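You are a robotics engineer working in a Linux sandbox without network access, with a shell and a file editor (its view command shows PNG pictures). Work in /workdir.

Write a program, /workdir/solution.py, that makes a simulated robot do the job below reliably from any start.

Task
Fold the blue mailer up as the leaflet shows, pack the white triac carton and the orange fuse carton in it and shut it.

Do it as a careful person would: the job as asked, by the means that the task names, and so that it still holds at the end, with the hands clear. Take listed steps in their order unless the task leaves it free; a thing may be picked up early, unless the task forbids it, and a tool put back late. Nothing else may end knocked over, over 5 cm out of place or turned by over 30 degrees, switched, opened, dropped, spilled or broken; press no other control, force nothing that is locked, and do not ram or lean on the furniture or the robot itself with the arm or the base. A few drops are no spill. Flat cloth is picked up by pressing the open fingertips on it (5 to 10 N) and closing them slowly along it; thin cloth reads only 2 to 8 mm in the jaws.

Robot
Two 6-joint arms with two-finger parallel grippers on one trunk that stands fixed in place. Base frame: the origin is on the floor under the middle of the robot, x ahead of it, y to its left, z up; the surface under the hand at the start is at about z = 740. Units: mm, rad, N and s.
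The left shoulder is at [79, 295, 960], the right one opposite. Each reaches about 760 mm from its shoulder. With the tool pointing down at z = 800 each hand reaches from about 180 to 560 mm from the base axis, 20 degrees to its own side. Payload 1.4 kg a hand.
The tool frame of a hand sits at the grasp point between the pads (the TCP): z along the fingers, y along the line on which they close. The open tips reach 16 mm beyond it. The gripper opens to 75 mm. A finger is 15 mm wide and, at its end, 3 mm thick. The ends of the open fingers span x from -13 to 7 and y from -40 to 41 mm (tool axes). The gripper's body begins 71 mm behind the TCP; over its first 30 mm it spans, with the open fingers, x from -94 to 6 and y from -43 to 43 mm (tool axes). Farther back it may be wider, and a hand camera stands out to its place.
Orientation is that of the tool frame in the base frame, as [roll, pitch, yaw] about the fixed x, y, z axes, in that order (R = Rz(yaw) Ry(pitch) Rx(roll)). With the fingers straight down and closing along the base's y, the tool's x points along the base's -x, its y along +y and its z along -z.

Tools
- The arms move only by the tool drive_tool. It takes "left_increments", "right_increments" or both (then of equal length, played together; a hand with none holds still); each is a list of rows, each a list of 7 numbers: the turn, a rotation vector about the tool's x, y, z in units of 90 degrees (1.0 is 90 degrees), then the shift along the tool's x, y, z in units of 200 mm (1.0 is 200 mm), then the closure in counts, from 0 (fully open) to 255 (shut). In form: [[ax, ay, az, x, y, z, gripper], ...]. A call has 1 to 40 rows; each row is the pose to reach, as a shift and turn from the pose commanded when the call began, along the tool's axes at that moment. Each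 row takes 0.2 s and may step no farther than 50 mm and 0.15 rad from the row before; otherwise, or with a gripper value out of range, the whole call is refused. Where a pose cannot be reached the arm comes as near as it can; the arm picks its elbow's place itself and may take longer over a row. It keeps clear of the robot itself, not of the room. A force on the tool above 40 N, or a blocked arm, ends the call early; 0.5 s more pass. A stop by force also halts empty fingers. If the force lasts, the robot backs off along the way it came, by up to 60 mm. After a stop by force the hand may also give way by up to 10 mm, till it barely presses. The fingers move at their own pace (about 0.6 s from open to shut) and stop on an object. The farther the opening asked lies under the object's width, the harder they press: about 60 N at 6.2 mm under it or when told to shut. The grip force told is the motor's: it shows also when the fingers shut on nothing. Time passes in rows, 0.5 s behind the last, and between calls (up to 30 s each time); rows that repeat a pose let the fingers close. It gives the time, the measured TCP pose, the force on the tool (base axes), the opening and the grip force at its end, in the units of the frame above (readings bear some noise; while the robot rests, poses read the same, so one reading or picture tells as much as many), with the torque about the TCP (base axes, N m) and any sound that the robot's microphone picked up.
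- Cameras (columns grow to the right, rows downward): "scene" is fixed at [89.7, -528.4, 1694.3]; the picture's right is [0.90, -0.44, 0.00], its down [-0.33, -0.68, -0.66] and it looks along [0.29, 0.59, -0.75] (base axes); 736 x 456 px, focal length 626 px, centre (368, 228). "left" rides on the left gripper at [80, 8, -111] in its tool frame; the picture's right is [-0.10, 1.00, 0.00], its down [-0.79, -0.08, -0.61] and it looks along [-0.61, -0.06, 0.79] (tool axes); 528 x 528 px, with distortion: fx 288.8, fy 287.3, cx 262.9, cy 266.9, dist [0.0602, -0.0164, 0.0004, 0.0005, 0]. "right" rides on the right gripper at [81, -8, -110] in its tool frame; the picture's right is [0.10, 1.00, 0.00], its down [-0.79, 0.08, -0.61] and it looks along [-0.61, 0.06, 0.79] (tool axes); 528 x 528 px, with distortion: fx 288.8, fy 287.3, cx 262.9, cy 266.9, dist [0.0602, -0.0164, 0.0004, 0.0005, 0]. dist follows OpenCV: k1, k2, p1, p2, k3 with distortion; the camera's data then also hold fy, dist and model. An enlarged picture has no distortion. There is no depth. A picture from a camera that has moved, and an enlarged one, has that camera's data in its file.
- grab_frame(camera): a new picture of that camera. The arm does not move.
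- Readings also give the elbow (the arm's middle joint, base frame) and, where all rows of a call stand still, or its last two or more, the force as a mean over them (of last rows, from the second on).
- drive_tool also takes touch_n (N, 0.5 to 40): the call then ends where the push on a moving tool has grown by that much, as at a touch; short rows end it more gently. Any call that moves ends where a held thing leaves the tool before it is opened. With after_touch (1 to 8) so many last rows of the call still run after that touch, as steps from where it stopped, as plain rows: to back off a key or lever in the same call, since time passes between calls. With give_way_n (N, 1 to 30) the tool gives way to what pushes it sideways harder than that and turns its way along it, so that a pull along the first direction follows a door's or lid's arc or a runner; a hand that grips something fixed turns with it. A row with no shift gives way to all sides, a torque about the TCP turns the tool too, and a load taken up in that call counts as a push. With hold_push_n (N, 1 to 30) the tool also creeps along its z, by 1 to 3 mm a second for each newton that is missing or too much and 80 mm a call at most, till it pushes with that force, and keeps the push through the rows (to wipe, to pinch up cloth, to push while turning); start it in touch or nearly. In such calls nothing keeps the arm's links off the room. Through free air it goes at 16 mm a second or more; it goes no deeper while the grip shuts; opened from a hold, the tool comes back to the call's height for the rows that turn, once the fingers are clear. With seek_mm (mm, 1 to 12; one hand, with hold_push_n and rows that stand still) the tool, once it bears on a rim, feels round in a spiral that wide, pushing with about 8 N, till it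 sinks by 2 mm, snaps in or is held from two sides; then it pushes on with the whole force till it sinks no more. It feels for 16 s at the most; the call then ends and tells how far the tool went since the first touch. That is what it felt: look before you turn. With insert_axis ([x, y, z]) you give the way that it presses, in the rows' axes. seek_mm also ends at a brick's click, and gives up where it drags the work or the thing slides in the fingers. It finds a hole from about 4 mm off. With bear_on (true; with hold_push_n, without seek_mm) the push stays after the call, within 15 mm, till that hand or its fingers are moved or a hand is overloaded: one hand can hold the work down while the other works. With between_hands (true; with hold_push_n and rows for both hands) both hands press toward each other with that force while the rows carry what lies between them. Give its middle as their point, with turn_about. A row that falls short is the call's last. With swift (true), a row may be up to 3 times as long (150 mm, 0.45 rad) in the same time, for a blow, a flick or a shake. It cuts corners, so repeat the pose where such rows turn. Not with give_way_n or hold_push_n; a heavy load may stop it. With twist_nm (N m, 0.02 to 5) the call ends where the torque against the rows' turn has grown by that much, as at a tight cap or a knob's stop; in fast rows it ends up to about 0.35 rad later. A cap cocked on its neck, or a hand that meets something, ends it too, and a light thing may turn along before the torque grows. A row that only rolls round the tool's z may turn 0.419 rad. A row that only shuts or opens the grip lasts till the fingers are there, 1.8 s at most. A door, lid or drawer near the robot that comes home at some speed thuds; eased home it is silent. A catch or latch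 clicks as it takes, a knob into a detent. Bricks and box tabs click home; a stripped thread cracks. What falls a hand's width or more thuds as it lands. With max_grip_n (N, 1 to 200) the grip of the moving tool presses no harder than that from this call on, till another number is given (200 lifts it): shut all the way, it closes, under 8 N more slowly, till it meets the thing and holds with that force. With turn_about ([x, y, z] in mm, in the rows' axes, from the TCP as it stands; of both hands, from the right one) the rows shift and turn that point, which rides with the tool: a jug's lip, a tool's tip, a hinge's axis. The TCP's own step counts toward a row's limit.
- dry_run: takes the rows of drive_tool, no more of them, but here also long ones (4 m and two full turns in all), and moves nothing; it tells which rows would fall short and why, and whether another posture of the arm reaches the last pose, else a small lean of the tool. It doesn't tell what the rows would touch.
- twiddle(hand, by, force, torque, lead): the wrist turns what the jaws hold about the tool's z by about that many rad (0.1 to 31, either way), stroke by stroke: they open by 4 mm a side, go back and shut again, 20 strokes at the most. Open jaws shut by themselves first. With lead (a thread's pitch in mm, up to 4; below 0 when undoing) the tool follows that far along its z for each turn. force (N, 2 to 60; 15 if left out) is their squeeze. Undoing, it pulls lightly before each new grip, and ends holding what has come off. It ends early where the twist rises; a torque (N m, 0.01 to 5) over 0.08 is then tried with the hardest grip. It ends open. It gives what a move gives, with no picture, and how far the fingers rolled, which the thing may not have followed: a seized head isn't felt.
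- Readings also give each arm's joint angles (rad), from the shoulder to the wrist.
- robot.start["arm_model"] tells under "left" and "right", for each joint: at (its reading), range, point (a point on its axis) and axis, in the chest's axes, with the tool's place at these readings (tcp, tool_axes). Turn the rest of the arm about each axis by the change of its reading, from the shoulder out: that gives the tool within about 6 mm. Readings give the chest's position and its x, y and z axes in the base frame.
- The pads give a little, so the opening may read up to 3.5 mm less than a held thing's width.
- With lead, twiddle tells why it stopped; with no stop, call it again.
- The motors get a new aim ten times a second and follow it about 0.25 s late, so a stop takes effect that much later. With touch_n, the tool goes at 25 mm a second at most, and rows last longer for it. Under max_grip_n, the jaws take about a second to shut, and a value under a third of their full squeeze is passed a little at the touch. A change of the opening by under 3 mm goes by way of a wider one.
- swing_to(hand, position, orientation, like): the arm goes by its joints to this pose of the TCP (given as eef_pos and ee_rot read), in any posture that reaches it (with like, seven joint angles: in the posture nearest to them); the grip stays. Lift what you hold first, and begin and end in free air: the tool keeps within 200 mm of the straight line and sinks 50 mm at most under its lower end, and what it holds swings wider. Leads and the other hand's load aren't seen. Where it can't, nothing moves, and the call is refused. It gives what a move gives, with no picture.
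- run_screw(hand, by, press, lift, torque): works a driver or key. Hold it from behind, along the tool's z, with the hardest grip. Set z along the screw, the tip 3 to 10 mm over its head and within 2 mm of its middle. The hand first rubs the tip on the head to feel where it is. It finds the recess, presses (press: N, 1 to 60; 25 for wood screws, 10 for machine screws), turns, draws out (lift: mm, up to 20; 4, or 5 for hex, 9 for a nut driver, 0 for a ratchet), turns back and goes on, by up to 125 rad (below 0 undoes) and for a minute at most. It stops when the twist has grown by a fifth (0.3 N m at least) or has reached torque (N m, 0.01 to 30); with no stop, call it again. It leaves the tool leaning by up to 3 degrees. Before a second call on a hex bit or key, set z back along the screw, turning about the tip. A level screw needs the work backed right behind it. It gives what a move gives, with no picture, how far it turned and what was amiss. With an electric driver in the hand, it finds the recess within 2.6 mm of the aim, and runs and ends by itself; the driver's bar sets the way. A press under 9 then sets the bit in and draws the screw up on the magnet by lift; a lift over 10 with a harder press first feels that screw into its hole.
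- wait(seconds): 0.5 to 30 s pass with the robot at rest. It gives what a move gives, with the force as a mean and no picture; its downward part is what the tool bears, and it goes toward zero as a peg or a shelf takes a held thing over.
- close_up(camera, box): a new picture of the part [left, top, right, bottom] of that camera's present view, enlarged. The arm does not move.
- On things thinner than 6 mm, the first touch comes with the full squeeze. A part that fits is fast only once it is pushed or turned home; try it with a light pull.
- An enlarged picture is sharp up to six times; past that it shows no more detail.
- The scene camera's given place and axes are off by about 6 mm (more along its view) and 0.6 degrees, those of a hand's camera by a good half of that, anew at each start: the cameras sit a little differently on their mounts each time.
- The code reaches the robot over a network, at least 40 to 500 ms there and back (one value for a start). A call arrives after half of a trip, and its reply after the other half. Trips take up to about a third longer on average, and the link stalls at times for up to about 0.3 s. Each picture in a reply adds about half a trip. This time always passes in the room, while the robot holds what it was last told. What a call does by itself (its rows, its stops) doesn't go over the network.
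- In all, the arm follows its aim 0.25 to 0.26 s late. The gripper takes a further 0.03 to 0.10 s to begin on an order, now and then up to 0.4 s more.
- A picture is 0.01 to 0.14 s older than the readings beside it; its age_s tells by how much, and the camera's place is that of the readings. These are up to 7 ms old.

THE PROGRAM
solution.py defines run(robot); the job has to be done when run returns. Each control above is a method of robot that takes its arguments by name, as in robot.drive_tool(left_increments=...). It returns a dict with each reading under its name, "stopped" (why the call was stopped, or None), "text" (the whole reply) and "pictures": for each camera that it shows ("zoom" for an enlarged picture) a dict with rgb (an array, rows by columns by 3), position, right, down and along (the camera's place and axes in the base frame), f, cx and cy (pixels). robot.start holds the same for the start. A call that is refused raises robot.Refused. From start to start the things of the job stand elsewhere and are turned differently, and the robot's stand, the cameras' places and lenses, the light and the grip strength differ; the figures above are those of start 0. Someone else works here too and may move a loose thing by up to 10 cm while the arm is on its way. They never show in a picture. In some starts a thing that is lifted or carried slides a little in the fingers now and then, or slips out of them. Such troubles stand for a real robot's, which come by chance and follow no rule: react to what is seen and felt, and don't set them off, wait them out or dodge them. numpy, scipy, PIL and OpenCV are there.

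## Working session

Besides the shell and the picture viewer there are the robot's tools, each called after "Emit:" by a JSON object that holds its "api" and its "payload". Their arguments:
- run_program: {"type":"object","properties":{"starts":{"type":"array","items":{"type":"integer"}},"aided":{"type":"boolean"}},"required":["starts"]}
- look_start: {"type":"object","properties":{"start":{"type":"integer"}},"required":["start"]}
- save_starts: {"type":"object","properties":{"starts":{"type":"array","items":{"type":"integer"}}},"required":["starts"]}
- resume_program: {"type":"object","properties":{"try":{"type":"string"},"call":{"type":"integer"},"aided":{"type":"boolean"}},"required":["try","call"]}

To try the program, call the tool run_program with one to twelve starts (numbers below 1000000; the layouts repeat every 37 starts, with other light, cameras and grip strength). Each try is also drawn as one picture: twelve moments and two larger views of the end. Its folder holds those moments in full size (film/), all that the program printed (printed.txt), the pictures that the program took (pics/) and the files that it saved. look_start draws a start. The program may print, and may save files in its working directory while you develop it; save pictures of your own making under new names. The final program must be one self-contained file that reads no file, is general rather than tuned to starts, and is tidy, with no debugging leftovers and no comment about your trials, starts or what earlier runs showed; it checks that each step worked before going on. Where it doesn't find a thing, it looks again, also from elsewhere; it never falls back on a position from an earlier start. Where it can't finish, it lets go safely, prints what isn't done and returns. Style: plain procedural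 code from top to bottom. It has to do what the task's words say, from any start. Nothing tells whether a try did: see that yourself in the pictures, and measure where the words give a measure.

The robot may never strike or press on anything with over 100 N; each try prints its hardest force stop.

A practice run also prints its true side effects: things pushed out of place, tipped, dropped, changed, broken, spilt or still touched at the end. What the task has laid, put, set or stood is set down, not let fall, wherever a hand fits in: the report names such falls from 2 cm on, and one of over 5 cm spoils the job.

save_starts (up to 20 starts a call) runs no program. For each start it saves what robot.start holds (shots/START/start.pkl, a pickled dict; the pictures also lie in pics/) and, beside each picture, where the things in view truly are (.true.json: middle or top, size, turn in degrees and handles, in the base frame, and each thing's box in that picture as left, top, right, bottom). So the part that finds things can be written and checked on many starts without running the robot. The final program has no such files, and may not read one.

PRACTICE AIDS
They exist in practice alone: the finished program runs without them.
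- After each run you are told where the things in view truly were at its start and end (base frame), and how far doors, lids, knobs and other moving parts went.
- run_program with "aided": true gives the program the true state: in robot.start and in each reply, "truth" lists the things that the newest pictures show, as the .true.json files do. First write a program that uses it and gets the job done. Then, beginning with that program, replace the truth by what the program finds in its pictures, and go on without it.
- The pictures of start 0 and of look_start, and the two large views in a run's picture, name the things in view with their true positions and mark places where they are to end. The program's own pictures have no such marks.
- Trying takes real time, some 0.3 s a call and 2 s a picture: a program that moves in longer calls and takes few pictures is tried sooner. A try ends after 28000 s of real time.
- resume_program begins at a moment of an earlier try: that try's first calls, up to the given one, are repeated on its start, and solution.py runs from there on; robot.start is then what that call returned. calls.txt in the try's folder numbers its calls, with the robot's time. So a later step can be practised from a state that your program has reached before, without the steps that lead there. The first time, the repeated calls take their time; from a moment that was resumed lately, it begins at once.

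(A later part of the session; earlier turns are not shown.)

```bash
cd /workdir/src; cat a_*.py b_*.py c_*.py
```

```text
"""Folds the blue mailer, packs the two cartons in it and shuts it.

The flat blank serves as a target for calibrating both arms. From then on every motion is planned in the mailer's
frame, and the hand cameras measure the mailer's place and fold angles after each step. Units: mm, degrees, N.
"""
import re
from functools import partial

import cv2
import numpy as np
from scipy.optimize import least_squares
from scipy.spatial.transform import Rotation as Rot

HANDS = ("left", "right")
OUT = {"left": -1.0, "right": 1.0}  # each hand's side of the mailer
TABLE = 740.0
UP = np.array([0, 0, 1.0])
NO_FORCE = (0, 0, 0)

state = {}


# ------------------------------------------------------------------------------------------------ frames
def sin(deg):
    return np.sin(np.radians(deg))


def cos(deg):
    return np.cos(np.radians(deg))


def unit(v):
    v = np.asarray(v, float)
    return v / np.linalg.norm(v, axis=-1, keepdims=True)


def turn(axis, deg):
    return cv2.Rodrigues(np.asarray(axis, float) * np.radians(deg))[0]


def rx(deg):
    return turn((1, 0, 0), deg)


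def ry(deg):
    return turn((0, 1, 0), deg)


def rz(deg):
    return turn((0, 0, 1), deg)


def rotvec(R):
    return Rot.from_matrix(R).as_rotvec()


def frame(p=(0, 0, 0), R=np.eye(3)):
    T = np.eye(4)
    T[:3, :3], T[:3, 3] = R, p
    return T


def inv(T):
    return frame(-T[:3, :3].T @ T[:3, 3], T[:3, :3].T)


def at(T, points):
    return np.asarray(points, float) @ T[:3, :3].T + T[:3, 3]


def about(point, axis, deg):
    R = turn(axis, deg)
    return frame(np.asarray(point, float) - R @ point, R)


def twist(v):
    """The motion by a shift and a rotation vector (rad)."""
    return frame(v[:3], cv2.Rodrigues(np.asarray(v[3:6], float))[0])


def axes(z, toward_x):
    """The rotation with this z axis and its x axis as near as can be to the given direction."""
    z = unit(z)
    x = unit(np.asarray(toward_x, float) - z * np.dot(toward_x, z))
    return np.array([x, np.cross(z, x), z]).T


def planar(v):
    """The frame of a thing on the table from its x, y and heading."""
    return frame((v[0], v[1], TABLE), rz(v[2]))


def planar_values(T):
    return np.array([T[0, 3], T[1, 3], np.degrees(np.arctan2(T[1, 0], T[0, 0]))])


def along_edges(corners, step, closed=True):
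    """Evenly spread points on a polyline, with the direction of the line at each."""
    corners = np.array(corners, float)
    points, ways = [], []
    for a, b in list(zip(corners, np.roll(corners, -1, 0)))[:None if closed else -1]:
        n = int(np.linalg.norm(b - a) / step + 0.3)
        points += [a + (b - a) * (k + 0.5) / n for k in range(n)]
        ways += [unit(b - a) for _ in range(n)]
    return np.array(points), np.array(ways)


# ------------------------------------------------------------------------------------------------ the arms
# Joints: base yaw, shoulder, elbow, wrist pitch, wrist yaw, roll (rad); all zero with the upper arm upright,
# the forearm level and the fingers straight down.
FOOT = {"left": np.array([60, 300, 960.0]), "right": np.array([60, -300, 960.0])}
JOINT_LOW = np.array([-2.5, -1.53, -1.53, -3.10, -1.53, -2.05])
JOINT_HIGH = np.array([2.5, 2.05, 1.48, -0.036, 1.53, 2.05])
JOINT_POINT = np.array([[0, 0, 0], [20, 0, 0], [20, 0, 264], [265, 0, 324], [265, 0, 250], [265, 0, 250.0]])
JOINT_AXIS = np.array([[0, 0, 1], [0, 1, 0], [0, 1, 0], [0, 1, 0], [1, 0, 0], [0, 0, 1.0]])
DOWN = np.diag([-1.0, 1.0, -1.0])
TOOL_AT_ZERO = frame((221, 0, 83.7), DOWN)
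TIP = np.array([1.5, 0, 16.0])

# A finger's edges, from its tip back. The straight edge (tool x = 7) is on the camera's side.
FINGER_EDGES = ([(7, 0, 16), (7, 0, -63)], [(7, 1.8, 16), (7, 7, -13), (7, 23.3, -52), (7, 23.3, -63)],
                [(-4, 0, 16), (-43, 2, -25), (-72, 2, -45)], [(-4, 1.8, 16), (-12, 7, -13), (-30, 23, -52)])
FINGER = np.vstack([np.vstack([along_edges(edge, 2.5, False)[0], edge]) for edge in FINGER_EDGES])


def other(hand):
    return HANDS[hand == "left"]


def fingers(gap):
    """Points on the edges of either finger, in the tool frame."""
    return [(FINGER + (0, gap / 2, 0)) * (1, s, 1) for s in (-1, 1)]


def link_frames(hand, q):
    frames = [frame(FOOT[hand])]
    for point, axis, angle in zip(JOINT_POINT, JOINT_AXIS, q):
        frames.append(frames[-1] @ about(point, axis, np.degrees(angle)))
    return frames[1:]


def forward(hand, q):
    return link_frames(hand, q)[-1] @ TOOL_AT_ZERO


def joints_for(hand, T):
    """Joint angles for a tool pose, and their least margin to the limits, which is negative out of reach."""
    wrist = at(T, (-44, 0, -166.3)) - FOOT[hand]
    yaw = np.arctan2(wrist[1], wrist[0])
    R = rz(-np.degrees(yaw)) @ T[:3, :3] @ DOWN
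    pitch, lean = np.arctan2(R[0, 2], R[2, 2]), -np.arcsin(np.clip(R[1, 2], -1, 1))
    roll = (ry(np.degrees(pitch)) @ rx(np.degrees(lean))).T @ R
    r, z = np.hypot(wrist[0], wrist[1]) + 74 * np.sin(pitch) - 20, wrist[2] + 74 * np.cos(pitch)
    upper, fore, span = 264, np.hypot(245, 60), np.hypot(r, z)
    bend = np.arccos(np.clip((span ** 2 - upper ** 2 - fore ** 2) / (2 * upper * fore), -1, 1))
    shoulder = np.arctan2(r, z) - np.arctan2(fore * np.sin(bend), upper + fore * np.cos(bend))
    elbow = bend - np.arctan2(245, 60)
    q = np.array([yaw, shoulder, elbow, pitch - shoulder - elbow, lean, np.arctan2(roll[1, 0], roll[0, 0])])
    return q, min(np.min(q - JOINT_LOW), np.min(JOINT_HIGH - q), (upper + fore - 4 - span) / 100)


def levers(hand, q):
    """How the fingertips move with each joint (m/rad)."""
    frames = link_frames(hand, q)
    tip = at(frames[-1] @ TOOL_AT_ZERO, TIP)
    return np.array([np.cross(T[:3, :3] @ axis, tip - at(T, point))
                     for T, point, axis in zip(frames, JOINT_POINT, JOINT_AXIS)]) / 1000


# ------------------------------------------------------------------------------------------------ the mailer
# Mailer frame: origin on the table under the middle of the floor panel, x to the right, y toward the lid.
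CARD = 2.9


def mirrored(half):
    return half + [(-x, y) for x, y in half[::-1]]


def make_panels():
    """name: (parent, point on the hinge, hinge axis, outline), all as the blank lies flat."""
    panels = {
        "floor": (None, None, None, mirrored([(93.3, -56.5), (93.3, 56.5)])),
        "front": ("floor", (0, -56.5), (-1, 0, 0), mirrored(
            [(0, -106.8), (5.5, -108.2), (9.5, -112.2), (11, -117.6), (90.2, -117.6), (90.2, -56.5)])[:-1]),
        "back": ("floor", (0, 56.5), (1, 0, 0), mirrored([(90.2, 56.5), (90.2, 118.4)])),
        "lid": ("back", (0, 118.4), (1, 0, 0), mirrored([(82.3, 118.4), (82.3, 228.4)])),
        "flap": ("lid", (0, 228.4), (1, 0, 0), mirrored(
            [(77.6, 228.4), (77.6, 260), (76.2, 269), (71, 276.3), (63.5, 281.2), (54.5, 283)])),
    }
    ear = [(90, 59.7), (138, 59.7), (142.6, 64.1), (142.6, 99.6), (117.4, 113.6), (90, 116)]
    for side, s in (("left", -1), ("right", 1)):
        for name, parent, hinge, outline in (
            ("front ear", "front", 90, [(x, -y) for x, y in ear[::-1]]),
            ("back ear", "back", 90, ear),
            ("outer", "floor", 93.3, [(93.3, -57.7), (154.6, -57.7), (154.6, 57.7), (93.3, 57.7)]),
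            ("top", side + " outer", 154.2, [(154.6, -53.9), (161.2, -53.7), (161.2, 53.7), (154.6, 53.9)]),
            ("inner", side + " top", 161.2, [(161.2, -53.7), (220.2, -50.7), (220.2, -40.6), (223.4, -38.8),
                                             (223.4, -20.8), (220.2, -19), (220.2, 19), (223.4, 20.8),
                                             (223.4, 38.8), (220.2, 40.6), (220.2, 50.7), (161.2, 53.7)]),
            ("wing", "lid", 81.6, [(82.3, 120.4), (90.5, 122.1), (99.2, 125.8), (108, 132.3), (116.7, 141),
                                   (125.5, 152.5), (134.2, 167), (134.2, 202.7), (82.3, 220.7)]),
        ):
            panels[side + " " + name] = (parent, (s * hinge, 0), (0, -s, 0), [(s * x, y) for x, y in outline[::s]])
    return panels


PANELS = make_panels()
SLOTS = [[(s * 84.7, t * 18), (s * 89.2, t * 18), (s * 89.2, t * 41.7), (s * 84.7, t * 41.7)]
         for s in (-1, 1) for t in (-1, 1)]


def panel_frames(angles):
    """Where each panel is, as the motion from its flat place, for the given fold angles."""
    frames = {"floor": np.eye(4)}
    for name, (parent, point, axis, _) in PANELS.items():
        if parent:
            frames[name] = frames[parent] @ about(np.array([*point, CARD / 2]), axis, angles.get(name, 0.0))
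    return frames


def make_panel_map():
    """The flat blank at 4 pixels a mm; each pixel holds its panel's number, counted from 1."""
    image = np.zeros((2000, 2000), np.uint8)
    shapes = [(k + 1, panel[3]) for k, panel in enumerate(PANELS.values())] + [(0, slot) for slot in SLOTS]
    for number, outline in shapes:
        cv2.fillPoly(image, [np.round((np.array(outline) + (250, 170)) * 4).astype(np.int32)], number)
    return image


PANEL_MAP = make_panel_map()
PANEL_NUMBER = {name: k + 1 for k, name in enumerate(PANELS)}


def panel_at(points):
    """The number of the panel at each point of the flat blank, 0 beside it."""
    pixels = np.clip(np.round((np.asarray(points)[..., :2] + (250, 170)) * 4), 0, 1999).astype(int)
    return PANEL_MAP[pixels[..., 1], pixels[..., 0]]


def make_rims():
    """name: points on the panel's edges, their outward normals, and how wide the flat blank is open beyond each."""
    rims = {}
    for name, panel in PANELS.items():
        outlines = [panel[3]] + (SLOTS if name == "floor" else [])
        points, ways = (np.vstack(part) for part in zip(*(along_edges(outline, 4.5) for outline in outlines)))
        points, normals = np.c_[points, 0 * points[:, 0]], np.c_[ways[:, 1], -ways[:, 0], 0 * ways[:, 0]]
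        normals[panel_at(points + 1.2 * normals) == PANEL_NUMBER[name]] *= -1
        beyond = np.array([panel_at(points + d * normals) == 0 for d in (1.2, 2.5, 3.6)])
        rims[name] = points, normals, np.cumprod(beyond, axis=0).sum(0) * 1.2
    return rims


RIMS = make_rims()
BLANK_POINTS = np.vstack([points[clear > 3] for points, _, clear in RIMS.values()]) + CARD * UP
BLANK_NORMALS = np.vstack([normals[clear > 3] for _, normals, clear in RIMS.values()])


# ------------------------------------------------------------------------------------------------ read and true poses
# An arm's errors: shift and tilt of its foot, six joint offsets, then shift and turn of its camera.
ERROR_MEAN = np.array([0, 0, 0, 0, -0.8, 0, 0, 0, 0, 0, 0, 0, 0, 0, 0, 0, 0.0])
ERROR_SPREAD = np.array([7, 2, 2, 0.4, 0.7, 1.0, 0.6, 0.5, 2, 1.5, 2, 3, 3, 3, 0.35, 0.35, 0.35])
LINK_WEIGHTS = ((1, (20, 0, 132), 15.0), (2, (150, 0, 324), 10.0), (3, (265, 0, 290), 5.0), (5, (265, 0, 190), 9.0))
SAG = np.radians([0, 0.04, 0.04, 0.28, 0.1, 0])  # for each N m, unseen by the motors
SLACK = np.radians([0, 0.02, 0, 0.15, 0.12, 0])
WIND_UP = np.radians([0.13, 0.03, 0.01, 0.02, 0.05, 0.04])  # lag of a link behind its motor
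STICTION = np.radians([0.28, 0.68, 0.52, 0.4, 0.41, 0.4])  # lag of a motor behind its command
STIFFNESS = np.array([80, 80, 80, 11, 11, 11.0])  # N m/rad


def read_pose(hand):
    reply = state["reply"]
    return frame(reply[hand + "_eef_pos"], Rot.from_euler("xyz", reply[hand + "_ee_rot"]).as_matrix())


def read_gap(hand):
    return state["reply"][hand + "_finger_gap"]


def droop(hand, q):
    """How far each joint bends under the arm's weight."""
    frames = link_frames(hand, q)
    torque = np.zeros(6)
    for i in range(1, 5):
        point, axis = at(frames[i], JOINT_POINT[i]), frames[i][:3, :3] @ JOINT_AXIS[i]
        for link, centre, weight in LINK_WEIGHTS:
            if link >= i:
                arm = at(frames[link], centre) - point
                torque[i] += weight * (axis[1] * arm[0] - axis[0] * arm[1]) / 1000
    return SAG * torque + SLACK * np.tanh(torque / 0.1)


def foot_error(hand, error):
    return frame(FOOT[hand] + error[:3], rx(error[3]) @ ry(error[4])) @ frame(-FOOT[hand])


def bent_joints(hand):
    q = joints_for(hand, read_pose(hand))[0]
    return q + droop(hand, q) - WIND_UP * state["way"][hand]


def bent_pose(hand, q, error):
    return foot_error(hand, error) @ forward(hand, q + np.radians(error[5:11]))


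def true_pose(hand):
    return bent_pose(hand, bent_joints(hand), state["error"][hand])


def true_mount(hand, error):
    """The hand camera's pose in the tool frame."""
    return frame(error[11:14]) @ state["mount"][hand] @ twist(np.r_[0, 0, 0, np.radians(error[14:17])])


def motor_joints(hand, T):
    """The joint readings at which the tool truly has the pose T, and their margin to the limits."""
    error = state["error"][hand]
    q, margin = joints_for(hand, inv(foot_error(hand, error)) @ T)
    q = q - np.radians(error[5:11]) - droop(hand, q)
    return q, min(margin, np.min(q - JOINT_LOW), np.min(JOINT_HIGH - q))


def reachable(hand, T, margin=0.03):
    return motor_joints(hand, T)[1] > margin


def within_reach(hand, T):
    """The pose, leaned about the fingertips by as little as it takes for the arm to reach it."""
    for _ in range(15):
        if reachable(hand, T):
            return T
        T = max((about(at(T, TIP), axis, 2) @ T for axis in np.vstack([np.eye(3), -np.eye(3)])),
                key=lambda leaned: motor_joints(hand, leaned)[1])
    raise RuntimeError("the %s hand cannot reach %s" % (hand, np.round(T[:3, 3])))


# ------------------------------------------------------------------------------------------------ moving
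def between(A, B, t):
    """The pose part of the way from A to B, with the fingertips on a straight line."""
    R = A[:3, :3] @ cv2.Rodrigues(t * rotvec(A[:3, :3].T @ B[:3, :3]))[0]
    return frame((1 - t) * at(A, TIP) + t * at(B, TIP) - R @ TIP, R)


def rows_needed(A, B, step, turn_step):
    return int(np.ceil(max(np.linalg.norm(at(B, TIP) - at(A, TIP)) / step,
                           np.linalg.norm(rotvec(A[:3, :3].T @ B[:3, :3])) / turn_step, 0.5)))


def increment(start, T, gap):
    step = inv(start) @ T
    return [*(rotvec(step[:3, :3]) / (np.pi / 2)).tolist(), *(step[:3, 3] / 200).tolist(),
            float(np.clip(255 * (1 - gap / 75), 0, 255))]


def send(commands, **options):
    """Plays a list of (commanded pose, opening) for each hand that moves. Tells whether it got to the end."""
    rows = {hand: [(state["command"][hand], state["gap"][hand])] for hand in commands}
    for k in range(max(len(stops) for stops in commands.values())):
        steps = {hand: (rows[hand][-1][0], *stops[min(k, len(stops) - 1)]) for hand, stops in commands.items()}
        n = max(rows_needed(A, B, 42, 0.14) for A, B, _ in steps.values())
        for hand, (A, B, gap) in steps.items():
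            rows[hand] += [(between(A, B, (i + 1) / n), gap) for i in range(n)]
    total = max(len(stops) for stops in rows.values())
    for first in range(1, total, 40):
        call, before = {}, {hand: read_pose(hand) for hand in HANDS}
        for hand in commands:
            part = rows[hand][first:first + 40]
< truncated lines 367-443 >
...       settle_command(hand)
    A = state["aim"][hand]
    first, last = joints_for(hand, A)[0], joints_for(hand, within_reach(hand, T))[0]
    n = rows_needed(A, T, 120, 0.5) + int(abs(last[5] - first[5]))
    stops = []
    for t in np.arange(1, n) / n:
        R = forward(hand, first + t * (last - first))[:3, :3]
        stops.append(frame((1 - t) * at(A, TIP) + t * at(T, TIP) - R @ TIP, R))
    if not go(hand, *stops, T, speed=speed, dwell=dwell, gap=gap):
        settle_command(hand)
        go(hand, T, speed=speed, dwell=dwell)


def grip(hand, gap, rows=4, **options):
    return send({hand: [(state["command"][hand], gap)] * rows}, **options)


def pose(tip, R, point=TIP):
    """The tool pose with this orientation that puts a point of the tool at `tip`, both in the mailer's frame."""
    return state["mailer"] @ frame(np.asarray(tip, float) - R @ point, R)


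def tool(tip, lean=(0, 0), edge=0):
    """A pose whose hand leans toward the mailer's x and y, with its straight edge facing front (0) or right (90)."""
    return pose(tip, axes((*-np.tan(np.radians(lean)), -1), (sin(edge), -cos(edge), 0)))


def shifted(T, v):
    return frame(state["mailer"][:3, :3] @ v) @ T


def above(T, height):
    return frame(height * UP) @ T


def backed_off(T, distance):
    return T @ frame((0, 0, -distance))


def in_mailer(hand):
    return inv(state["mailer"]) @ true_pose(hand)


# ------------------------------------------------------------------------------------------------ pictures
def camera_pose(pic):
    U, _, V = np.linalg.svd(np.array([pic["right"], pic["down"], pic["along"]], float).T)
    return frame(pic["position"], U @ V)


def project(pic, points):
    """Pixels of points given in the camera's own frame."""
    z = np.maximum(points[..., 2], 1.0)
    x, y = points[..., 0] / z, points[..., 1] / z
    k1, k2, p1, p2, _ = pic["dist"]
    r2 = np.minimum(x * x + y * y, 3.0)
    k = 1 + r2 * (k1 + k2 * r2)
    x, y = x * k + 2 * p1 * x * y + p2 * (r2 + 2 * x * x), y * k + 2 * p2 * x * y + p1 * (r2 + 2 * y * y)
    return np.stack([pic["f"] * x + pic["cx"], pic["fy"] * y + pic["cy"]], -1)


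def shoot(hand):
    """A picture from a hand's camera, with the camera's true pose and a smoothed copy that is NaN behind the gripper."""
    pic = dict(state["robot"].grab_frame(camera=hand)["pictures"][hand])
    mount = true_mount(hand, state["error"][hand])
    hidden = np.zeros(pic["rgb"].shape[:2], np.uint8)
    for points in fingers(read_gap(hand)):
        cv2.fillConvexPoly(hidden, cv2.convexHull(project(pic, at(inv(mount), points)).astype(np.int32)), 1)
    hidden[int(project(pic, at(inv(mount), (-95, 0, -60)))[1]):] = 1
    pic["image"] = cv2.GaussianBlur(pic["rgb"].astype(np.float32), (0, 0), 0.6)
    pic["image"][cv2.dilate(hidden, np.ones((9, 9), np.uint8)) > 0] = np.nan
    pic["pose"], pic["hand"] = true_pose(hand) @ mount, hand
    pic["other hand"], pic["other gap"] = true_pose(other(hand)), read_gap(other(hand))
    return pic


def sample(image, uv):
    return cv2.remap(image, uv[..., 0].astype(np.float32), uv[..., 1].astype(np.float32), cv2.INTER_LINEAR,
                     borderMode=cv2.BORDER_CONSTANT, borderValue=(np.nan,) * 4)


def colours_at(pic, points):
    """The picture's colours at a grid of points in the base frame; NaN where it doesn't show them."""
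    local = at(inv(pic["pose"]), points)
    return sample(pic["image"], np.where(local[..., 2:] > 20, project(pic, local), -9))


def table_grid(x, y, height=0.0):
    return np.stack(np.broadcast_arrays(np.asarray(x, float)[:, None], y, TABLE + height), -1)


def blueness(colours):
    return (colours[..., 2] - colours[..., 0]) / (colours[..., 2] + colours[..., 0] + 20)


def viewing(eye, target, edge):
    """The tool pose that has the camera at `eye`, on the side `edge` of the fingers, and the target well clear of
    them in the picture. All in the base frame."""
    R = axes(np.subtract(target, eye), edge) @ ry(16)
    return frame(eye - R @ (80, 0, -111), R)


def edge_lines(pic, seen, points, ways, outward):
    """Pixels of edge points and the picture's normals there, on the side that `outward` points to."""
    uv = project(pic, at(seen, points))
    t = project(pic, at(seen, points + 0.5 * ways)) - uv
    n = unit(np.stack([t[:, 1], -t[:, 0]], -1) + 1e-9)
    out = project(pic, at(seen, points + 0.5 * outward)) - uv
    return uv, n * np.where(np.sum(n * out, -1) < 0, -1, 1)[:, None]


def best_offsets(score, offsets):
    """Place and height of each row's peak."""
    score = np.nan_to_num(score)
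    rows, i = np.arange(len(score)), np.clip(score.argmax(1), 1, score.shape[1] - 2)
    a, b, c = score[rows, i - 1], score[rows, i], score[rows, i + 1]
    return offsets[i] + (offsets[1] - offsets[0]) * np.clip(0.5 * (a - c) / np.minimum(a - 2 * b + c, -1e-6), -1, 1), b


# ------------------------------------------------------------------------------------------------ the flat blank
def find_blank(pic):
    """The place on the table where the blank's shape best matches the blue in the picture."""
    x, y, near = np.arange(100, 900, 6), np.arange(-500, 600, 6), np.arange(-330, 331, 6)
    blue = blueness(colours_at(pic, table_grid(x, y)))
    vote = np.float32(blue > 0.18) - np.float32(blue < 0.1)
    best = (-np.inf, None)
    for heading in range(-180, 180, 6):
        inside = np.uint8(panel_at(table_grid(near, near) @ rz(heading)) > 0)
        shape = 2.0 * inside - cv2.dilate(inside, np.ones((13, 13), np.uint8))
        score = cv2.filter2D(vote, -1, shape, borderType=cv2.BORDER_CONSTANT)
        i, j = np.unravel_index(score.argmax(), score.shape)
        best = max(best, (score[i, j], (x[i], y[j], heading)))
    return planar(best[1])


def fit_blank(pic, seen):
    """Refines the flat blank's pose in the camera's frame. Gives it with its information matrix, or None."""
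    for reach in (40, 30, 20, 12, 8, 5, 4, 3):
        uv, n = edge_lines(pic, seen, BLANK_POINTS, np.cross(UP, BLANK_NORMALS), BLANK_NORMALS)
        s = np.arange(-reach - 3, reach + 3.1, 0.5)
        c = sample(pic["image"], uv[:, None] + n[:, None] * s[:, None])
        excess, light, blue = c[..., 2] - c[..., 0], c.max(-1), blueness(c)
        score = ((excess[:, 5:-7] - excess[:, 7:-5]) * (blue[:, :-12] > 0.12) * (blue[:, 12:] < 0.1)
                 * (light[:, 12:] > 0.6 * light[:, :-12]) * np.exp(-(s[6:-6] / reach) ** 2 / 2))
        offset, height = best_offsets(score, s[6:-6])
        ok = (height > 5) & (at(seen, BLANK_POINTS)[:, 2] > 20)
        if ok.sum() < 30:
            return None
        goal = (uv + n * offset[:, None])[ok]

        def misses(v):
            across = np.sum((project(pic, at(twist(v) @ seen, BLANK_POINTS[ok])) - goal) * n[ok], -1)
            return np.r_[across, v[:3] * reach / 300]

        fit = least_squares(misses, np.zeros(6), loss="cauchy", f_scale=max(0.5, reach / 8),
                            x_scale=[1, 1, 1, 0.005, 0.005, 0.005])
        seen = twist(fit.x) @ seen
    good = np.abs(fit.fun[:-3]) < 1
    return (seen, fit.jac.T @ fit.jac) if good.sum() > 80 and good.mean() > 0.75 else None


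def fit_mount(pics):
    """How far the camera lies off its given place, from the outline of the open fingers in its pictures."""
    pic, mount = pics[0], state["mount"][pics[0]["hand"]]
    points, ways, outward = [], [], []
    for s in (-1, 1):
        for line, out in (([(7, 23.3, -52), (7, 7.0, -13), (7, 1.8, 16)], (0, s, 0)),
                          ([(7, 1.8, 15.8), (7, 0.8, 15.8)], (0, 0, 1)),
                          ([(7, 0.8, 16), (-4, 0, 16), (-20, 0.4, -1), (-43, 2.2, -25)], (0, -s, 0))):
            p, way = along_edges((np.array(line) + (0, 37.5, 0)) * (1, s, 1), 0.6 if out[2] else 2.5, False)
            points, ways, outward = points + [p], ways + [way], outward + [np.tile(out, (len(p), 1))]
    points, ways, outward = np.vstack(points), np.vstack(ways), np.vstack(outward)
    image = np.percentile([p["rgb"].max(-1) for p in pics], 80, axis=0)
    image = cv2.GaussianBlur(np.minimum(image, np.percentile(image[150:260], 30)).astype(np.float32), (0, 0), 0.7)
    shift = np.zeros(3)
    for reach in (20, 14, 8, 4, 3):
        uv, n = edge_lines(pic, inv(frame(shift) @ mount), points, ways, outward)
        s = np.arange(-reach - 1, reach + 1.1, 0.5)
        c = sample(image, uv[:, None] + n[:, None] * s[:, None])
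        offset, height = best_offsets(c[:, 4:] - c[:, :-4], s[2:-2])
        ok = height > 0.4 * np.median(height)
        goal = (uv + n * offset[:, None])[ok]
        shift = least_squares(
            lambda v: np.sum((project(pic, at(inv(frame(v) @ mount), points[ok])) - goal) * n[ok], -1),
            shift, loss="cauchy", f_scale=max(0.5, reach / 8)).x
    return shift


# ------------------------------------------------------------------------------------------------ calibration
def solve_errors():
    """Fits both arms' errors and the blank's places to all the views so far. Gives each view's misfit."""
    views, n = state["views"], len(ERROR_MEAN)

    def unpack(v):
        return {"left": v[:n], "right": v[n:2 * n]}, [planar(place) for place in v[2 * n:].reshape(-1, 3)]

    def misses(v):
        (errors, places), out = unpack(v), []
        mounts = {hand: true_mount(hand, errors[hand]) for hand in HANDS}
        for view in views:
            hand = view["hand"]
            D = inv(bent_pose(hand, view["joints"], errors[hand]) @ mounts[hand]) @ places[view["place"]] @ inv(view["seen"])
            out.append(view["weight"] @ np.r_[D[:3, 3], rotvec(D[:3, :3])])
        for hand in HANDS:
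            out.append((errors[hand] - ERROR_MEAN) / ERROR_SPREAD)
            if hand in state["camera shift"]:
                out.append((errors[hand][11:14] - state["camera shift"][hand]) / 0.25)
        return np.concatenate(out)

    start = np.concatenate([state["error"][hand] for hand in HANDS] + [planar_values(T) for T in state["places"]])
    fit = least_squares(misses, start, loss="soft_l1", f_scale=2, max_nfev=12)
    motors = {hand: motor_joints(hand, state["aim"][hand])[0] for hand in HANDS}
    state["error"], state["places"] = unpack(fit.x)
    state["aim"] = {hand: bent_pose(hand, q + droop(hand, q), state["error"][hand]) for hand, q in motors.items()}
    state["mailer"] = state["places"][-1]
    for view in views:
        error = state["error"][view["hand"]]
        view["pose"] = bent_pose(view["hand"], view["joints"], error) @ true_mount(view["hand"], error)
    return np.linalg.norm(fit.fun[:6 * len(views)].reshape(-1, 6), axis=1)


def view_blank(hand):
    """Adds a view of the blank at its latest place to the calibration. Tells whether the blank was seen."""
    pic = shoot(hand)
    fit = fit_blank(pic, inv(pic["pose"]) @ state["mailer"]) or fit_blank(pic, inv(pic["pose"]) @ find_blank(pic))
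    if fit:
        seen, information = fit
        spread = np.linalg.inv(information) * 0.3 ** 2 + np.diag([0.35] * 3 + [0.0015] * 3) ** 2
        place = len(state["places"]) - 1
        if all(view["place"] != place for view in state["views"]):
            state["mailer"] = state["places"][place] = planar(planar_values(pic["pose"] @ seen))
        state["views"].append(dict(pic, joints=bent_joints(hand), seen=seen, place=place,
                                   weight=np.linalg.cholesky(np.linalg.inv(spread)).T))
    return bool(fit)


def rise(hand, height=110):
    lack = TABLE + height - at(state["aim"][hand], TIP)[2]
    if lack > 0:
        go(hand, above(state["aim"][hand], lack), speed=200, dwell=0)


def rest(hand):
    """Takes a hand up and out to its side."""
    rise(hand)
    travel(hand, frame((260, -420 * OUT[hand], 920), DOWN), gap=75)


def look_at(hand, x, y, distance=330):
    """Takes a hand to where its camera looks at a spot of the table, as steeply as the arm allows."""
    rise(hand)
    target = np.array([x, y, TABLE])
    ahead = unit((target - FOOT[hand]) * (1, 1, 0))
    for slope in range(16, 70, 3):
        T = viewing(target + distance * (cos(slope) * UP - sin(slope) * ahead), target, -ahead)
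        if reachable(hand, T, 0.1):
            break
    travel(hand, T, gap=75)


def overview(hand):
    """Looks over the table from high up, at one spot after another, till the blank is seen."""
    for x, y in ((420, 120), (380, 0), (380, 240), (520, 120), (300, 120)):
        look_at(hand, x, y)
        if view_blank(hand):
            return
    raise RuntimeError("the flat mailer was not found")


def random_view(hand):
    """A pose over the blank, with a chance lean and roll, that shows the blank and that the hand can go to."""
    rng = state["random"]
    while True:
        tip = at(state["mailer"], rng.uniform((-200, -120, 70), (200, 120, 150)))
        lean = rng.normal(0, 25, 2)
        T = frame(tip, rx(lean[0]) @ ry(lean[1]) @ rz(rng.uniform(-110, 110)) @ DOWN)
        camera = inv(state["mailer"]) @ T @ state["mount"][hand]
        ray = camera[:3, :3] @ unit((0, -0.35, 1))
        x, y, _ = camera[:3, 3] - ray * camera[2, 3] / min(ray[2], -0.01)
        if (np.hypot(*lean) < 50 and ray[2] < -0.4 and abs(x) < 130 and abs(y - 30) < 110
                and tip[0] > 230 and at(T, (-44, 0, -166))[0] > 260
                and all(reachable(hand, between(state["aim"][hand], T, t), 0.08) for t in np.linspace(1, 0.2, 9))):
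            return T


def calibrate(count):
    """Finds the blank anew and takes so many more views of it with each hand."""
    for _ in range(3):
        state["places"].append(state["mailer"])
        first = len(state["views"])
        for hand in HANDS:
            overview(hand)
            solve_errors()
            for _ in range(count):
                go(hand, random_view(hand), speed=200, dwell=2)
                view_blank(hand)
            if hand not in state["camera shift"] or count > 5:
                state["camera shift"][hand] = fit_mount([view for view in state["views"] if view["hand"] == hand])
            rest(hand)
        misfit = solve_errors()[first:]
        if len(misfit) > count + 1 and np.percentile(misfit, 85) < 8:
            return
        del state["views"][first:], state["places"][-1]
    raise RuntimeError("the views of the flat mailer do not agree")


def begin(robot):
    state.update(robot=robot, reply=robot.start, mailer=planar((400, 120, -90)), angles={}, views=[], places=[],
                 cartons={}, inside={}, clicks=0, adrift=set(), random=np.random.default_rng(1))
    state["camera shift"] = {}
    state["mount"] = {hand: inv(read_pose(hand)) @ camera_pose(robot.start["pictures"][hand]) for hand in HANDS}
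    state["error"] = {hand: ERROR_MEAN.copy() for hand in HANDS}
    state["command"] = {hand: read_pose(hand) for hand in HANDS}
    state["way"] = {hand: np.zeros(6) for hand in HANDS}
    state["force"] = {hand: np.zeros(3) for hand in HANDS}
    state["gap"] = {hand: 75.0 for hand in HANDS}
    state["aim"] = {hand: true_pose(hand) for hand in HANDS}
```

```bash
cd /workdir/src; sed -n 95,228p b_mot.py
```

```text
def send(commands, **options):
    """Plays a list of (commanded pose, opening) for each hand that moves. Tells whether it got to the end."""
    rows = {hand: [(state["command"][hand], state["gap"][hand])] for hand in commands}
    for k in range(max(len(stops) for stops in commands.values())):
        steps = {hand: (rows[hand][-1][0], *stops[min(k, len(stops) - 1)]) for hand, stops in commands.items()}
        n = max(rows_needed(A, B, 42, 0.14) for A, B, _ in steps.values())
        for hand, (A, B, gap) in steps.items():
            rows[hand] += [(between(A, B, (i + 1) / n), gap) for i in range(n)]
    total = max(len(stops) for stops in rows.values())
    for first in range(1, total, 40):
        call, before = {}, {hand: read_pose(hand) for hand in HANDS}
        for hand in commands:
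            part = rows[hand][first:first + 40]
            call[hand + "_increments"] = [increment(state["command"][hand], T, gap) for T, gap in part]
            state["command"][hand], state["gap"][hand] = part[-1]
        reply = state["reply"] = state["robot"].drive_tool(**call, **options)
        state["clicks"] += reply["text"].count("click")
        short = re.search(r"row (\d+): .*?short by ([\d.]+) mm", reply["text"])
        if reply["stopped"]:
            done = min(first - 1 + int(re.search(r"\d+|$", reply["stopped"])[0] or 1), total - 1)
            rest = {hand: rows[hand][done:] if hand in commands else [(state["command"][hand], state["gap"][hand])]
                    for hand in HANDS}
            state["command"] = {hand: read_pose(hand) if hand in commands else before[hand] for hand in HANDS}
            state["adrift"] = set(HANDS)
            if "left the tool" in reply["stopped"]:
                # Card that shifts between the fingers ends a call and slackens both arms: take up the load and go on.
                return send({hand: [(between(state["command"][hand], stops[0][0], t), stops[0][1]) for t in (0.3, 0.6)]
                             + stops for hand, stops in rest.items()}, **options)
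        elif short:
            for hand in commands:
                (A, _), (B, _) = rows[hand][first - 2 + int(short[1]):][:2]
                step = np.linalg.norm(B[:3, 3] - A[:3, 3]) + 1e-6
                state["command"][hand] = between(B, A, min(float(short[2]) / step, 1))
                state["adrift"].add(hand)
        if reply["stopped"] or short:
            for hand in HANDS if reply["stopped"] else commands:
                state["aim"][hand], state["force"][hand] = true_pose(hand), np.zeros(3)
            return False
    return True


def settle_command(hand):
    """A stop leaves the commanded pose known only roughly; in free air, an absolute move makes it exact again."""
    T = state["command"][hand]
    try:
        state["reply"] = state["robot"].swing_to(
            hand=hand, position=T[:3, 3].tolist(), orientation=Rot.from_matrix(T[:3, :3]).as_euler("xyz").tolist(),
            like=state["reply"][hand + "_joint angles"])
        state["adrift"].discard(hand)
    except state["robot"].Refused:
        pass


def move(paths, speed=150, dwell=1):
    """Takes the hands through lists of true poses at about `speed` mm/s. A pose may come in a tuple with the force
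    (mailer frame) that the fingertips are to exert there, and after that the opening."""
    commands = {}
    for hand, stops in paths.items():
        rows, T, force, gap = [], state["aim"][hand], state["force"][hand], state["gap"][hand]
        for stop in stops:
            goal, push, opening = (*stop, gap)[:3] if isinstance(stop, tuple) else (stop, NO_FORCE, gap)
            goal, push = within_reach(hand, goal), state["mailer"][:3, :3] @ push
            n = max(rows_needed(T, goal, speed * 0.2, min(0.12, speed * 0.002)),
                    int(np.linalg.norm(push - force) / 4), int(abs(opening - gap) / (speed * 0.2)))
            notches = max(1, int(abs(opening - gap) / 4))
            rows += [(between(T, goal, t), force + t * (push - force),
                      gap + round(t * notches) / notches * (opening - gap)) for t in np.arange(1, n + 1) / n]
            T, force, gap = goal, push, opening
        last, way, commands[hand] = motor_joints(hand, state["aim"][hand])[0], state["way"][hand], []
        for T, force, gap in rows + rows[-1:] * dwell:
            q = motor_joints(hand, T)[0]
            way = np.clip(way + (q - last) / np.radians(0.12), -1, 1)
            lead = way * (STICTION + WIND_UP) + levers(hand, q) @ force / STIFFNESS
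            commands[hand].append((forward(hand, q + lead), gap))
            last = q
        state["aim"][hand], state["force"][hand], state["way"][hand] = T, force, way
    return send(commands)


def go(hand, *stops, speed=150, dwell=1, gap=None):
    """Moves one hand; with `gap` its fingers go to that opening as it sets out."""
    if gap is not None:
        state["gap"][hand] = gap
    return move({hand: stops}, speed, dwell)


def travel(hand, T, speed=200, dwell=2, gap=None):
    """Takes the fingertips straight to a pose while the hand turns the way that its joints allow."""
    if hand in state["adrift"]:
        settle_command(hand)
    A = state["aim"][hand]
    first, last = joints_for(hand, A)[0], joints_for(hand, within_reach(hand, T))[0]
    n = rows_needed(A, T, 120, 0.5) + int(abs(last[5] - first[5]))
    stops = []
    for t in np.arange(1, n) / n:
        R = forward(hand, first + t * (last - first))[:3, :3]
        stops.append(frame((1 - t) * at(A, TIP) + t * at(T, TIP) - R @ TIP, R))
    if not go(hand, *stops, T, speed=speed, dwell=dwell, gap=gap):
        settle_command(hand)
        go(hand, T, speed=speed, dwell=dwell)


def grip(hand, gap, rows=4, **options):
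    return send({hand: [(state["command"][hand], gap)] * rows}, **options)


def pose(tip, R, point=TIP):
    """The tool pose with this orientation that puts a point of the tool at `tip`, both in the mailer's frame."""
    return state["mailer"] @ frame(np.asarray(tip, float) - R @ point, R)


def tool(tip, lean=(0, 0), edge=0):
    """A pose whose hand leans toward the mailer's x and y, with its straight edge facing front (0) or right (90)."""
    return pose(tip, axes((*-np.tan(np.radians(lean)), -1), (sin(edge), -cos(edge), 0)))


def shifted(T, v):
    return frame(state["mailer"][:3, :3] @ v) @ T


def above(T, height):
    return frame(height * UP) @ T


def backed_off(T, distance):
    return T @ frame((0, 0, -distance))


def in_mailer(hand):
    return inv(state["mailer"]) @ true_pose(hand)
```

```bash
cd /workdir/src; cat g_fold.py
```

```text
# ------------------------------------------------------------------------------------------------ finger work
def slanted(inward, edge, roll, tilt, yaw=0):
    """Fingers down with their straight edge facing `edge`; then the hand rolls that way and tilts away from `inward`."""
    x = np.multiply(edge, cos(yaw)) - np.multiply(inward, sin(yaw))
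    return turn(np.cross(-UP, inward), tilt) @ axes(-UP, x) @ ry(-roll)


def fingertip(R, side, gap, x=TIP[0]):
    """The tool point at the tip of the finger that lies on the given side."""
    return np.array([x, np.sign(R[:, 1] @ side) * gap / 2, TIP[2]])


def along_panel(F, toward, side, slant):
    """Fingers on either face of a panel, pointing `toward` but coming in from `side` (axes of the flat blank)."""
    a, b = F[:3, :2] @ toward, F[:3, :2] @ side
    return axes(a * cos(slant) - b * sin(slant), b * cos(slant) + a * sin(slant))


def against(name, angles, spot, lean, edge, force=0, clear=0):
    """The pose and force with which the shut fingers, their tips at a spot of the blank, bear on a panel's outside."""
    F = panel_frames(angles)[name]
    T = tool(at(F, (*spot, 0)), lean, edge)
    points = at(inv(state["mailer"] @ F) @ T, np.vstack(fingers(0)))
    depth = points[panel_at(points) == PANEL_NUMBER[name], 2].max()
    return shifted(T, -F[:3, 2] * (depth + clear)), force * F[:3, 2]


def crease(angle):
    """The moment (N m) with which a long crease resists being folded for the first time."""
    return np.interp(angle, [0, 24, 32, 55, 180], [0, 0.51, 0.51, 0.146, 0.11])


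def pinching(hand):
    return abs(read_gap(hand) - 2.2) < 1.3


def pause(seconds):
    state["reply"] = state["robot"].wait(seconds=seconds)


def press_down(hand, T, force, *way_in):
    go(hand, *way_in, gap=0)
    while not go(hand, (T, (0, 0, -2)), (T, (0, 0, -force)), speed=40) and force > 10:
        force -= 5


def draw_back(hand, *shifts):
    T = state["aim"][hand]
    go(hand, above(T, 2), *(shifted(T, shift) for shift in shifts))


def withdraw(hand):
    """Opens the fingers after a miss and draws them back."""
    go(hand, state["aim"][hand], gap=40, dwell=3)
    go(hand, backed_off(state["aim"][hand], 50))
    return False


def scoop(hand, spot, inward, edge, push):
    """Works one fingertip under the rim of a flat panel: one corner of the tip lifts the rim by friction, and a roll
    of the hand dips the other corner under it. Tells whether the finger stayed on the rim."""
    inward = np.array(inward, float)

    def stop(ahead, height, roll, tilt, force=(0, 0), yaw=8):
        R = slanted(inward, edge, roll, tilt, yaw)
        return (pose((*spot, height) + ahead * inward, R, fingertip(R, -inward, 60, -4)),
                force[0] * inward + force[1] * UP)

    travel(hand, stop(-20, 60, 27, 15)[0], dwell=0, gap=60)
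    for more in (0, 0, 0.5, 1, 1):
        pushing = push + more
        go(hand, stop(-14, 8, -2, 5))
        go(hand, stop(-12, 0, -2, 5, (0, -2)), stop(-5, 0, -2, 5, (1.5, -2)), stop(0, 0, -2, 5, (pushing, -2)), speed=20)
        go(hand, stop(0, 0.5, -2, 5, (pushing, 0)), stop(0, 8, -2, 5, (pushing, 0.5)), speed=12)
        go(hand, stop(0, 8, 30, 13, (pushing, 0.5)), speed=25)
        T = in_mailer(hand)
        if (at(T, fingertip(T[:3, :3], -inward, 60, -4)) - (*spot, 0)) @ inward < 2.8 * pushing:
            go(hand, stop(1, 8, 30, 35, (pushing, 0.5), 0), stop(8, 20, 27, 35, (2, 1), 0), speed=40)
            return True
        go(hand, stop(-20, 25, 15, 10))
    return False


# ------------------------------------------------------------------------------------------------ front and back wall
def hold_blank():
    """Pins the back wall's panel with the left hand. Tells whether the blank still lies where it was laid."""
    T = tool((10, 92, CARD + 1), (-38, 4), -80)
    travel("left", above(T, 70), dwell=0, gap=0)
    press_down("left", T, 25, above(T, 12))
    pic = view_box("right", 170, -130, 260)
    fit = fit_blank(pic, inv(pic["pose"]) @ state["mailer"])
    if fit and lies_at(planar(planar_values(pic["pose"] @ fit[0]))):
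        return True
    draw_back("left", (0, 0, 60))
    rest("left")
    return False


def fold_front():
    """Lifts floor and front wall about the back crease, pinches the wall and folds it up as the floor comes down.
    Then creases it well beyond upright, so that it stays. Leaves the left hand holding the floor."""
    inward, edge, x = (0, 1, 0), (1, 0, 0), 62

    def wall(floor, front):
        return about((0, 56.5, CARD / 2), (1, 0, 0), -floor) @ panel_frames({"front": front})["front"]

    def lifting(floor):
        tilt, depth = np.interp(floor, [35, 55], [35, 28]), np.interp(floor, [42, 56], [17, 28])
        R = slanted(inward, edge, np.interp(floor, [36, 56], [27, 48]), tilt)
        tip = at(wall(floor, 4), (x, -117.6, 0)) + depth * np.array([0, sin(tilt), -cos(tilt)])
        return (pose(tip, R, fingertip(R, (0, -1, 0), 60, -4)),
                np.array([0, sin(floor), cos(floor)]) * crease(floor) / 0.174 + (0, 0.5, 0))

    def folding(floor, front, down=None):
        down = crease(front) / 0.113 / cos(floor) + 0.5 if down is None else down
        return pose(at(wall(floor, front), (x, -89.6, CARD / 2)), slanted(inward, edge, 48, 90 - floor - front)), -down * UP

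    if not scoop("right", (x, -117.6), inward, edge, 5):
        return False
    go("right", *map(lifting, (12, 18, 24, 30, 36, 42, 48, 56)), speed=70)
    go("right", folding(62, 8, 0), speed=40, dwell=4, gap=0)
    if not pinching("right"):
        return withdraw("right")
    go("right", *(folding(70 - a, a) for a in (14, 22, 30, 38, 46)), speed=70)
    draw_back("left", (0, 0, 30))
    go("left", tool((-75, 50, 70), (-35, 5), -85))
    go("right", *(folding(70 - a, a) for a in (54, 62, 70)), folding(0, 80, 2), speed=70)
    T = tool((-66, 30, CARD + 1), (-40, 6), -85)
    press_down("left", T, 25, above(T, 30), above(T, 12))
    peak = aim = 147
    go("right", *(folding(0, a, 0.5) for a in (100, 115, 130)), folding(0, peak, 3), speed=70)
    for down in (5, 7):
        across = in_mailer("right")[:3, 1]
        aim += peak - np.degrees(np.arctan2(abs(across[1]), -abs(across[2])))
        go("right", folding(0, aim, down), speed=40, dwell=5)
    pause(25)
    go("right", *(folding(0, a, 0.5) for a in (130, 115, 100, 90)), speed=70)
    grip("right", 40)
    T = backed_off(state["aim"]["right"], 50)
    go("right", T, above(T, 40))
    T = tool((-66, 30, CARD + 1), (-40, -20), -84)
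    go("left", (state["aim"]["left"], (0, 0, -12)), (T, (0, 0, -12)), (T, (0, 0, -25)), speed=80)
    look("right", {"front": 87, "back": 25, "left front ear": -8, "right front ear": -4})
    if state["angles"]["front"] < 55:
        raise RuntimeError("the front wall does not stay up")
    state["angles"].update(front=86, back=24)
    return True


def fold_back():
    """Raises back wall and lid by the lid's wing, then pinches the wing and creases the wall well beyond upright."""
    def raising(back, lid, gap=50, force=1.3, drop=0):
        F = panel_frames({"back": back, "lid": lid})["lid"]
        dip, slant = np.interp(back, [25, 70], [28, 0]), np.interp(back, [25, 70], [-5, 32])
        z = F[:3, :3] @ (-cos(slant) * cos(dip), -sin(slant) * cos(dip), -sin(dip))
        return pose(at(F, (134.2, 184, -drop)), axes(z, np.cross(F[:3, 2], z)), (-8, -gap / 2, -12)), force * F[:3, 2]

    start = np.clip(state["angles"]["back"], 16, 60)
    T = raising(start, 0, drop=8)[0]
    travel("right", tool((190, 60, 110), (45, -10), 10), dwell=0, gap=50)
    go("right", shifted(T, (45, 0, 12)))
    go("right", T, speed=80)
    go("right", *(raising(a, 7) for a in np.linspace(start + 5, 72, 6)), speed=70)
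    go("right", raising(72, 8, 3), speed=40, dwell=4, gap=0)
    if not pinching("right"):
        withdraw("right")
        look("right", {"back": 40})
        return False
    hold = inv(state["mailer"] @ panel_frames({"back": 72, "lid": 8})["lid"]) @ state["aim"]["right"]

    def creasing(back, lid=None, down=None):
        angles = {"back": back, "right wing": np.interp(back, [105, 140], [0, -13]),
                  "lid": np.interp(back, [90, 120, 140, 158], [8, 4, -2, -15]) if lid is None else lid}
        down = np.interp(back, [75, 110, 140, 158], [2.5, 3, 4.5, 9]) if down is None else down
        return state["mailer"] @ panel_frames(angles)["right wing"] @ hold, -down * UP

    go("right", creasing(72), speed=70)
    T = state["aim"]["left"]
    go("left", above(T, 3), backed_off(above(T, 10), 90), tool((-200, -30, 120), (-30, -10), -60))
    go("right", *map(creasing, (84, 92, 100, 110, 120, 130, 140, 150, 158)), speed=90)
    go("right", creasing(158, down=12), speed=40, dwell=2)
    go("right", creasing(158, down=15), speed=40, dwell=2)
    go("right", creasing(158, down=18), speed=40, dwell=2)
    pause(25)
    go("right", *(creasing(a, 0, 2) for a in (138, 130, 120, 110, 100, 94)), creasing(91, 0, 0), speed=90)
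    grip("right", 40)
    go("right", backed_off(state["aim"]["right"], 60))
    if not stands("right", {"back": 87}):
        raise RuntimeError("the back wall does not stay up")
    return True


# ------------------------------------------------------------------------------------------------ ears and side walls
def hold_floor(hand):
    s = OUT[hand]
    T = tool((62 * s, 22, CARD + 1), (40 * s, -18), 84 * s)
    travel(hand, shifted(T, (90 * s, -28, 90)), dwell=0, gap=0)
    press_down(hand, T, 25, shifted(T, (35 * s, -14, 45)), backed_off(T, 12))


def leave_floor(hand):
    draw_back(hand, (35 * OUT[hand], -14, 45), (100 * OUT[hand], -28, 90))


def fold_ear(hand, wall):
    """Pushes an ear round from outside, well beyond square."""
    s, name, back = OUT[hand], "%s %s ear" % (hand, wall), wall == "back"

    def stop(angle, force=0, clear=0):
        def by(*ends):
            return np.interp(angle, [100, 142], ends)

        return against(name, {wall: 88, name: angle}, (130 * s, 78.5 if back else -78.5),
                       (s * by(38, 44), -(by(22, 36) if back else by(21, 19))), -s * by(62, 65 if back else 52), force, clear)

    T = stop(-18, clear=10)[0]
    travel(hand, shifted(T, (50 * s, 0, 25)), dwell=0, gap=0)
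    go(hand, T)
    go(hand, *(stop(a, np.interp(a, [-5, 15, 30, 50, 70], [1, 2.5, 3, 2, 1.5]))
               for a in (-5, 15, 30, 50, 70, 90, 110, 125, 138, 148)), speed=80, dwell=15)
    go(hand, *map(stop, (125, 110, 95, 80)), stop(80, clear=12), speed=120)
    go(hand, shifted(state["aim"][hand], (35 * s, 0, 45)))


def square_walls():
    """Nudges front and back wall upright, which sets their ears flat on the floor."""
    def front(angle, force=0, clear=0):
        return against("front", {"front": angle}, (70, -103), (38, -22), -62, force, clear)

    def back(angle, force=0, clear=0):
        return against("right wing", {"back": angle}, (118, 180), (50, 8), 0, force, clear)

    T = front(76, clear=8)[0]
    go("right", shifted(T, (20, 0, 40)), T)
    go("right", front(97, 0.7), speed=60, dwell=3)
    go("right", front(86, clear=12), shifted(T, (70, 0, 40)))
    T = back(76, clear=10)[0]
    go("right", tool((180, 20, 120), (50, 0)), shifted(T, (50, 0, 10)), T)
    go("right", back(96, 0.3), speed=70, dwell=3)
    go("right", back(85, clear=10), shifted(T, (60, 0, 10)), tool((200, 0, 110), (30, -10)))


def fold_ears(hand):
    for wall in ("back", "front"):
        if state["angles"]["%s %s ear" % (hand, wall)] < 65:
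            fold_ear(hand, wall)
    if hand == "right":
        square_walls()
    state["angles"].update({hand + " front ear": 85, hand + " back ear": 85})
    pic = look(hand)
    ears = {"%s %s ear" % (hand, wall): ear_angle(pic, hand, wall) for wall in ("back", "front")}
    state["angles"].update(ears)
    return min(ears.values()) >= 65


def astride(hand, tilt=0, roll=33):
    """The orientation with a finger on either side of the hand's side wall."""
    return slanted((-OUT[hand], 0, 0), (0, -1, 0), roll, tilt)


def fold_side(hand):
    """Raises a side wall, rolls its top and inner wall over the ears, and wipes the tabs down into their slots.
    Ends astride the finished wall."""
    s = OUT[hand]
    outward = np.array([s, 0, 0])

    def inner_wall(outer, top, inner):
        return panel_frames({hand + " outer": outer, hand + " top": top, hand + " inner": inner})[hand + " inner"]

    def raising(outer, bend, tilt, force, gap):
        F, R, dip = inner_wall(outer, bend, bend), astride(hand, tilt, 30), max(outer + 2 * bend, 90 - tilt)
        tip = at(F, (220.2 * s, 0, 0)) - 17 * (cos(dip) * outward + sin(dip) * UP)
        return pose(tip, R, fingertip(R, outward, gap)), force * F[:3, 2], gap

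    def inner_finger(x, z, gap, tilt, force=(0, 0)):
        R = astride(hand, tilt)
        return pose((x * s, 0, z), R, fingertip(R, -outward, gap)), force[0] * outward + force[1] * UP, gap

    def rolling(outer, top, inner, tilt, force, gap=66):
        F = inner_wall(outer, top, inner)
        x, _, z = at(F, (206.2 * s, 0, -1.8))
        return inner_finger(x * s, z, gap, tilt, (force * F[0, 2] * s, force * F[2, 2]))

    if not scoop(hand, (220.2 * s, 0), -outward, (0, -1, 0), 3.5):
        return False
    go(hand, raising(12, 5, 35, 1.5, 60), raising(22, 9, 35, 2.5, 60), raising(32, 9, 35, 2.5, 50),
       raising(45, 5, 32, 1.2, 40), raising(60, 4, 22, 1, 30), raising(75, 4, 12, 1, 30), raising(88, 4, 8, 1.5, 30), speed=70)
    go(hand, inner_finger(100, 105, 24, 15), inner_finger(125, 92, 24, 25), inner_finger(150, 72, 24, 35))
    T = backed_off(state["aim"][hand], 45)
    go(hand, T, shifted(T, 50 * outward), inner_finger(200, 72, 30, 35))
    go(hand, rolling(45, 2, 2, 45, 0.5, 30), rolling(60, 4, 4, 40, 1, 40), rolling(75, 4, 4, 32, 1, 55),
       rolling(88, 4, 4, 25, 1.5), speed=90)
    go(hand, rolling(90, 12, 10, 15, 3), rolling(90, 24, 18, 15, 5.5), speed=50)
    go(hand, rolling(90, 36, 18, 10, 5), rolling(90, 50, 10, 5, 3), rolling(90, 64, 8, 0, 2.5),
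       rolling(90, 80, 8, -4, 2.5), speed=50)
    for x, z, gap, tilt, force in ((43, 52, 62, -3, (1, -4)), (46, 40, 54, 0, (0, -3)), (58, 30, 40, 0, (0, -1.5)),
                                   (70, 26, 28, 0, (0, -1)), (80, 26, 16, 0, (0, -1))):
        go(hand, inner_finger(x, z, gap, tilt, force), speed=40)
    return lock_side(hand)


def on_side(hand, roll=22, force=0):
    return pose((90 * OUT[hand], -14, 34), astride(hand, 0, roll), (-3, 0, 8)), -force * UP


def lock_side(hand):
    """Squeezes a side wall shut and works the fingers down it, till both tabs have clicked into their slots."""
    wanted, stop = state["clicks"] + 2, partial(on_side, hand)
    for squeeze in (7, 12, 5, 18):
        go(hand, stop(), speed=50)
        grip(hand, 0, 5, max_grip_n=30)
        grip(hand, 13, 2)
        grip(hand, 0, 7, max_grip_n=squeeze)
        for stops in ([stop(22, 12)], [stop(22, 18)], [stop(13, 22), stop(27, 22), stop(18, 25)]):
            if state["clicks"] < wanted:
                go(hand, *stops, speed=50)
        go(hand, above(stop()[0], -8), speed=60)
        grip(hand, 15, 2, max_grip_n=200)
        if state["clicks"] >= wanted:
            return True
    return False


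def hold_side(hand):
    go(hand, on_side(hand), speed=60)
    grip(hand, 0, 4)
    go(hand, on_side(hand, force=20), speed=60)


def leave_side(hand):
    T = state["aim"][hand]
    go(hand, T, speed=60)
    grip(hand, 26, 3)
    T = shifted(T, (0, -10, TABLE + 95 - T[2, 3]))
    go(hand, T, shifted(T, (100 * OUT[hand], 0, 15)))


def fold_box():
    persist("the flat mailer does not stay in its place", lambda: lay_out() and hold_blank())
    save("laid")
    fold_walls()


def fold_walls():
    persist("the front wall could not be lifted", fold_front)
    save("front")
    persist("the back wall could not be lifted", fold_back)
    save("walls")
    hold_floor("left")
    for hand in ("right", "left"):
        persist("the %s ears do not stay folded" % hand, fold_ears, hand)
        save("ears" + hand)
        if not fold_side(hand):
            raise RuntimeError("the %s side wall is not locked" % hand)
        state["angles"].update({hand + " outer": 90, hand + " top": 85, hand + " inner": 95})
        if hand == "right":
            hold_side("right")
            leave_floor("left")
            look("left")
            save("side")
    for hand in HANDS:
        leave_side(hand)
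    for hand in HANDS:
        if not stands(hand, {hand + " outer": 90}):
            raise RuntimeError("the %s side wall does not stay up" % hand)
```

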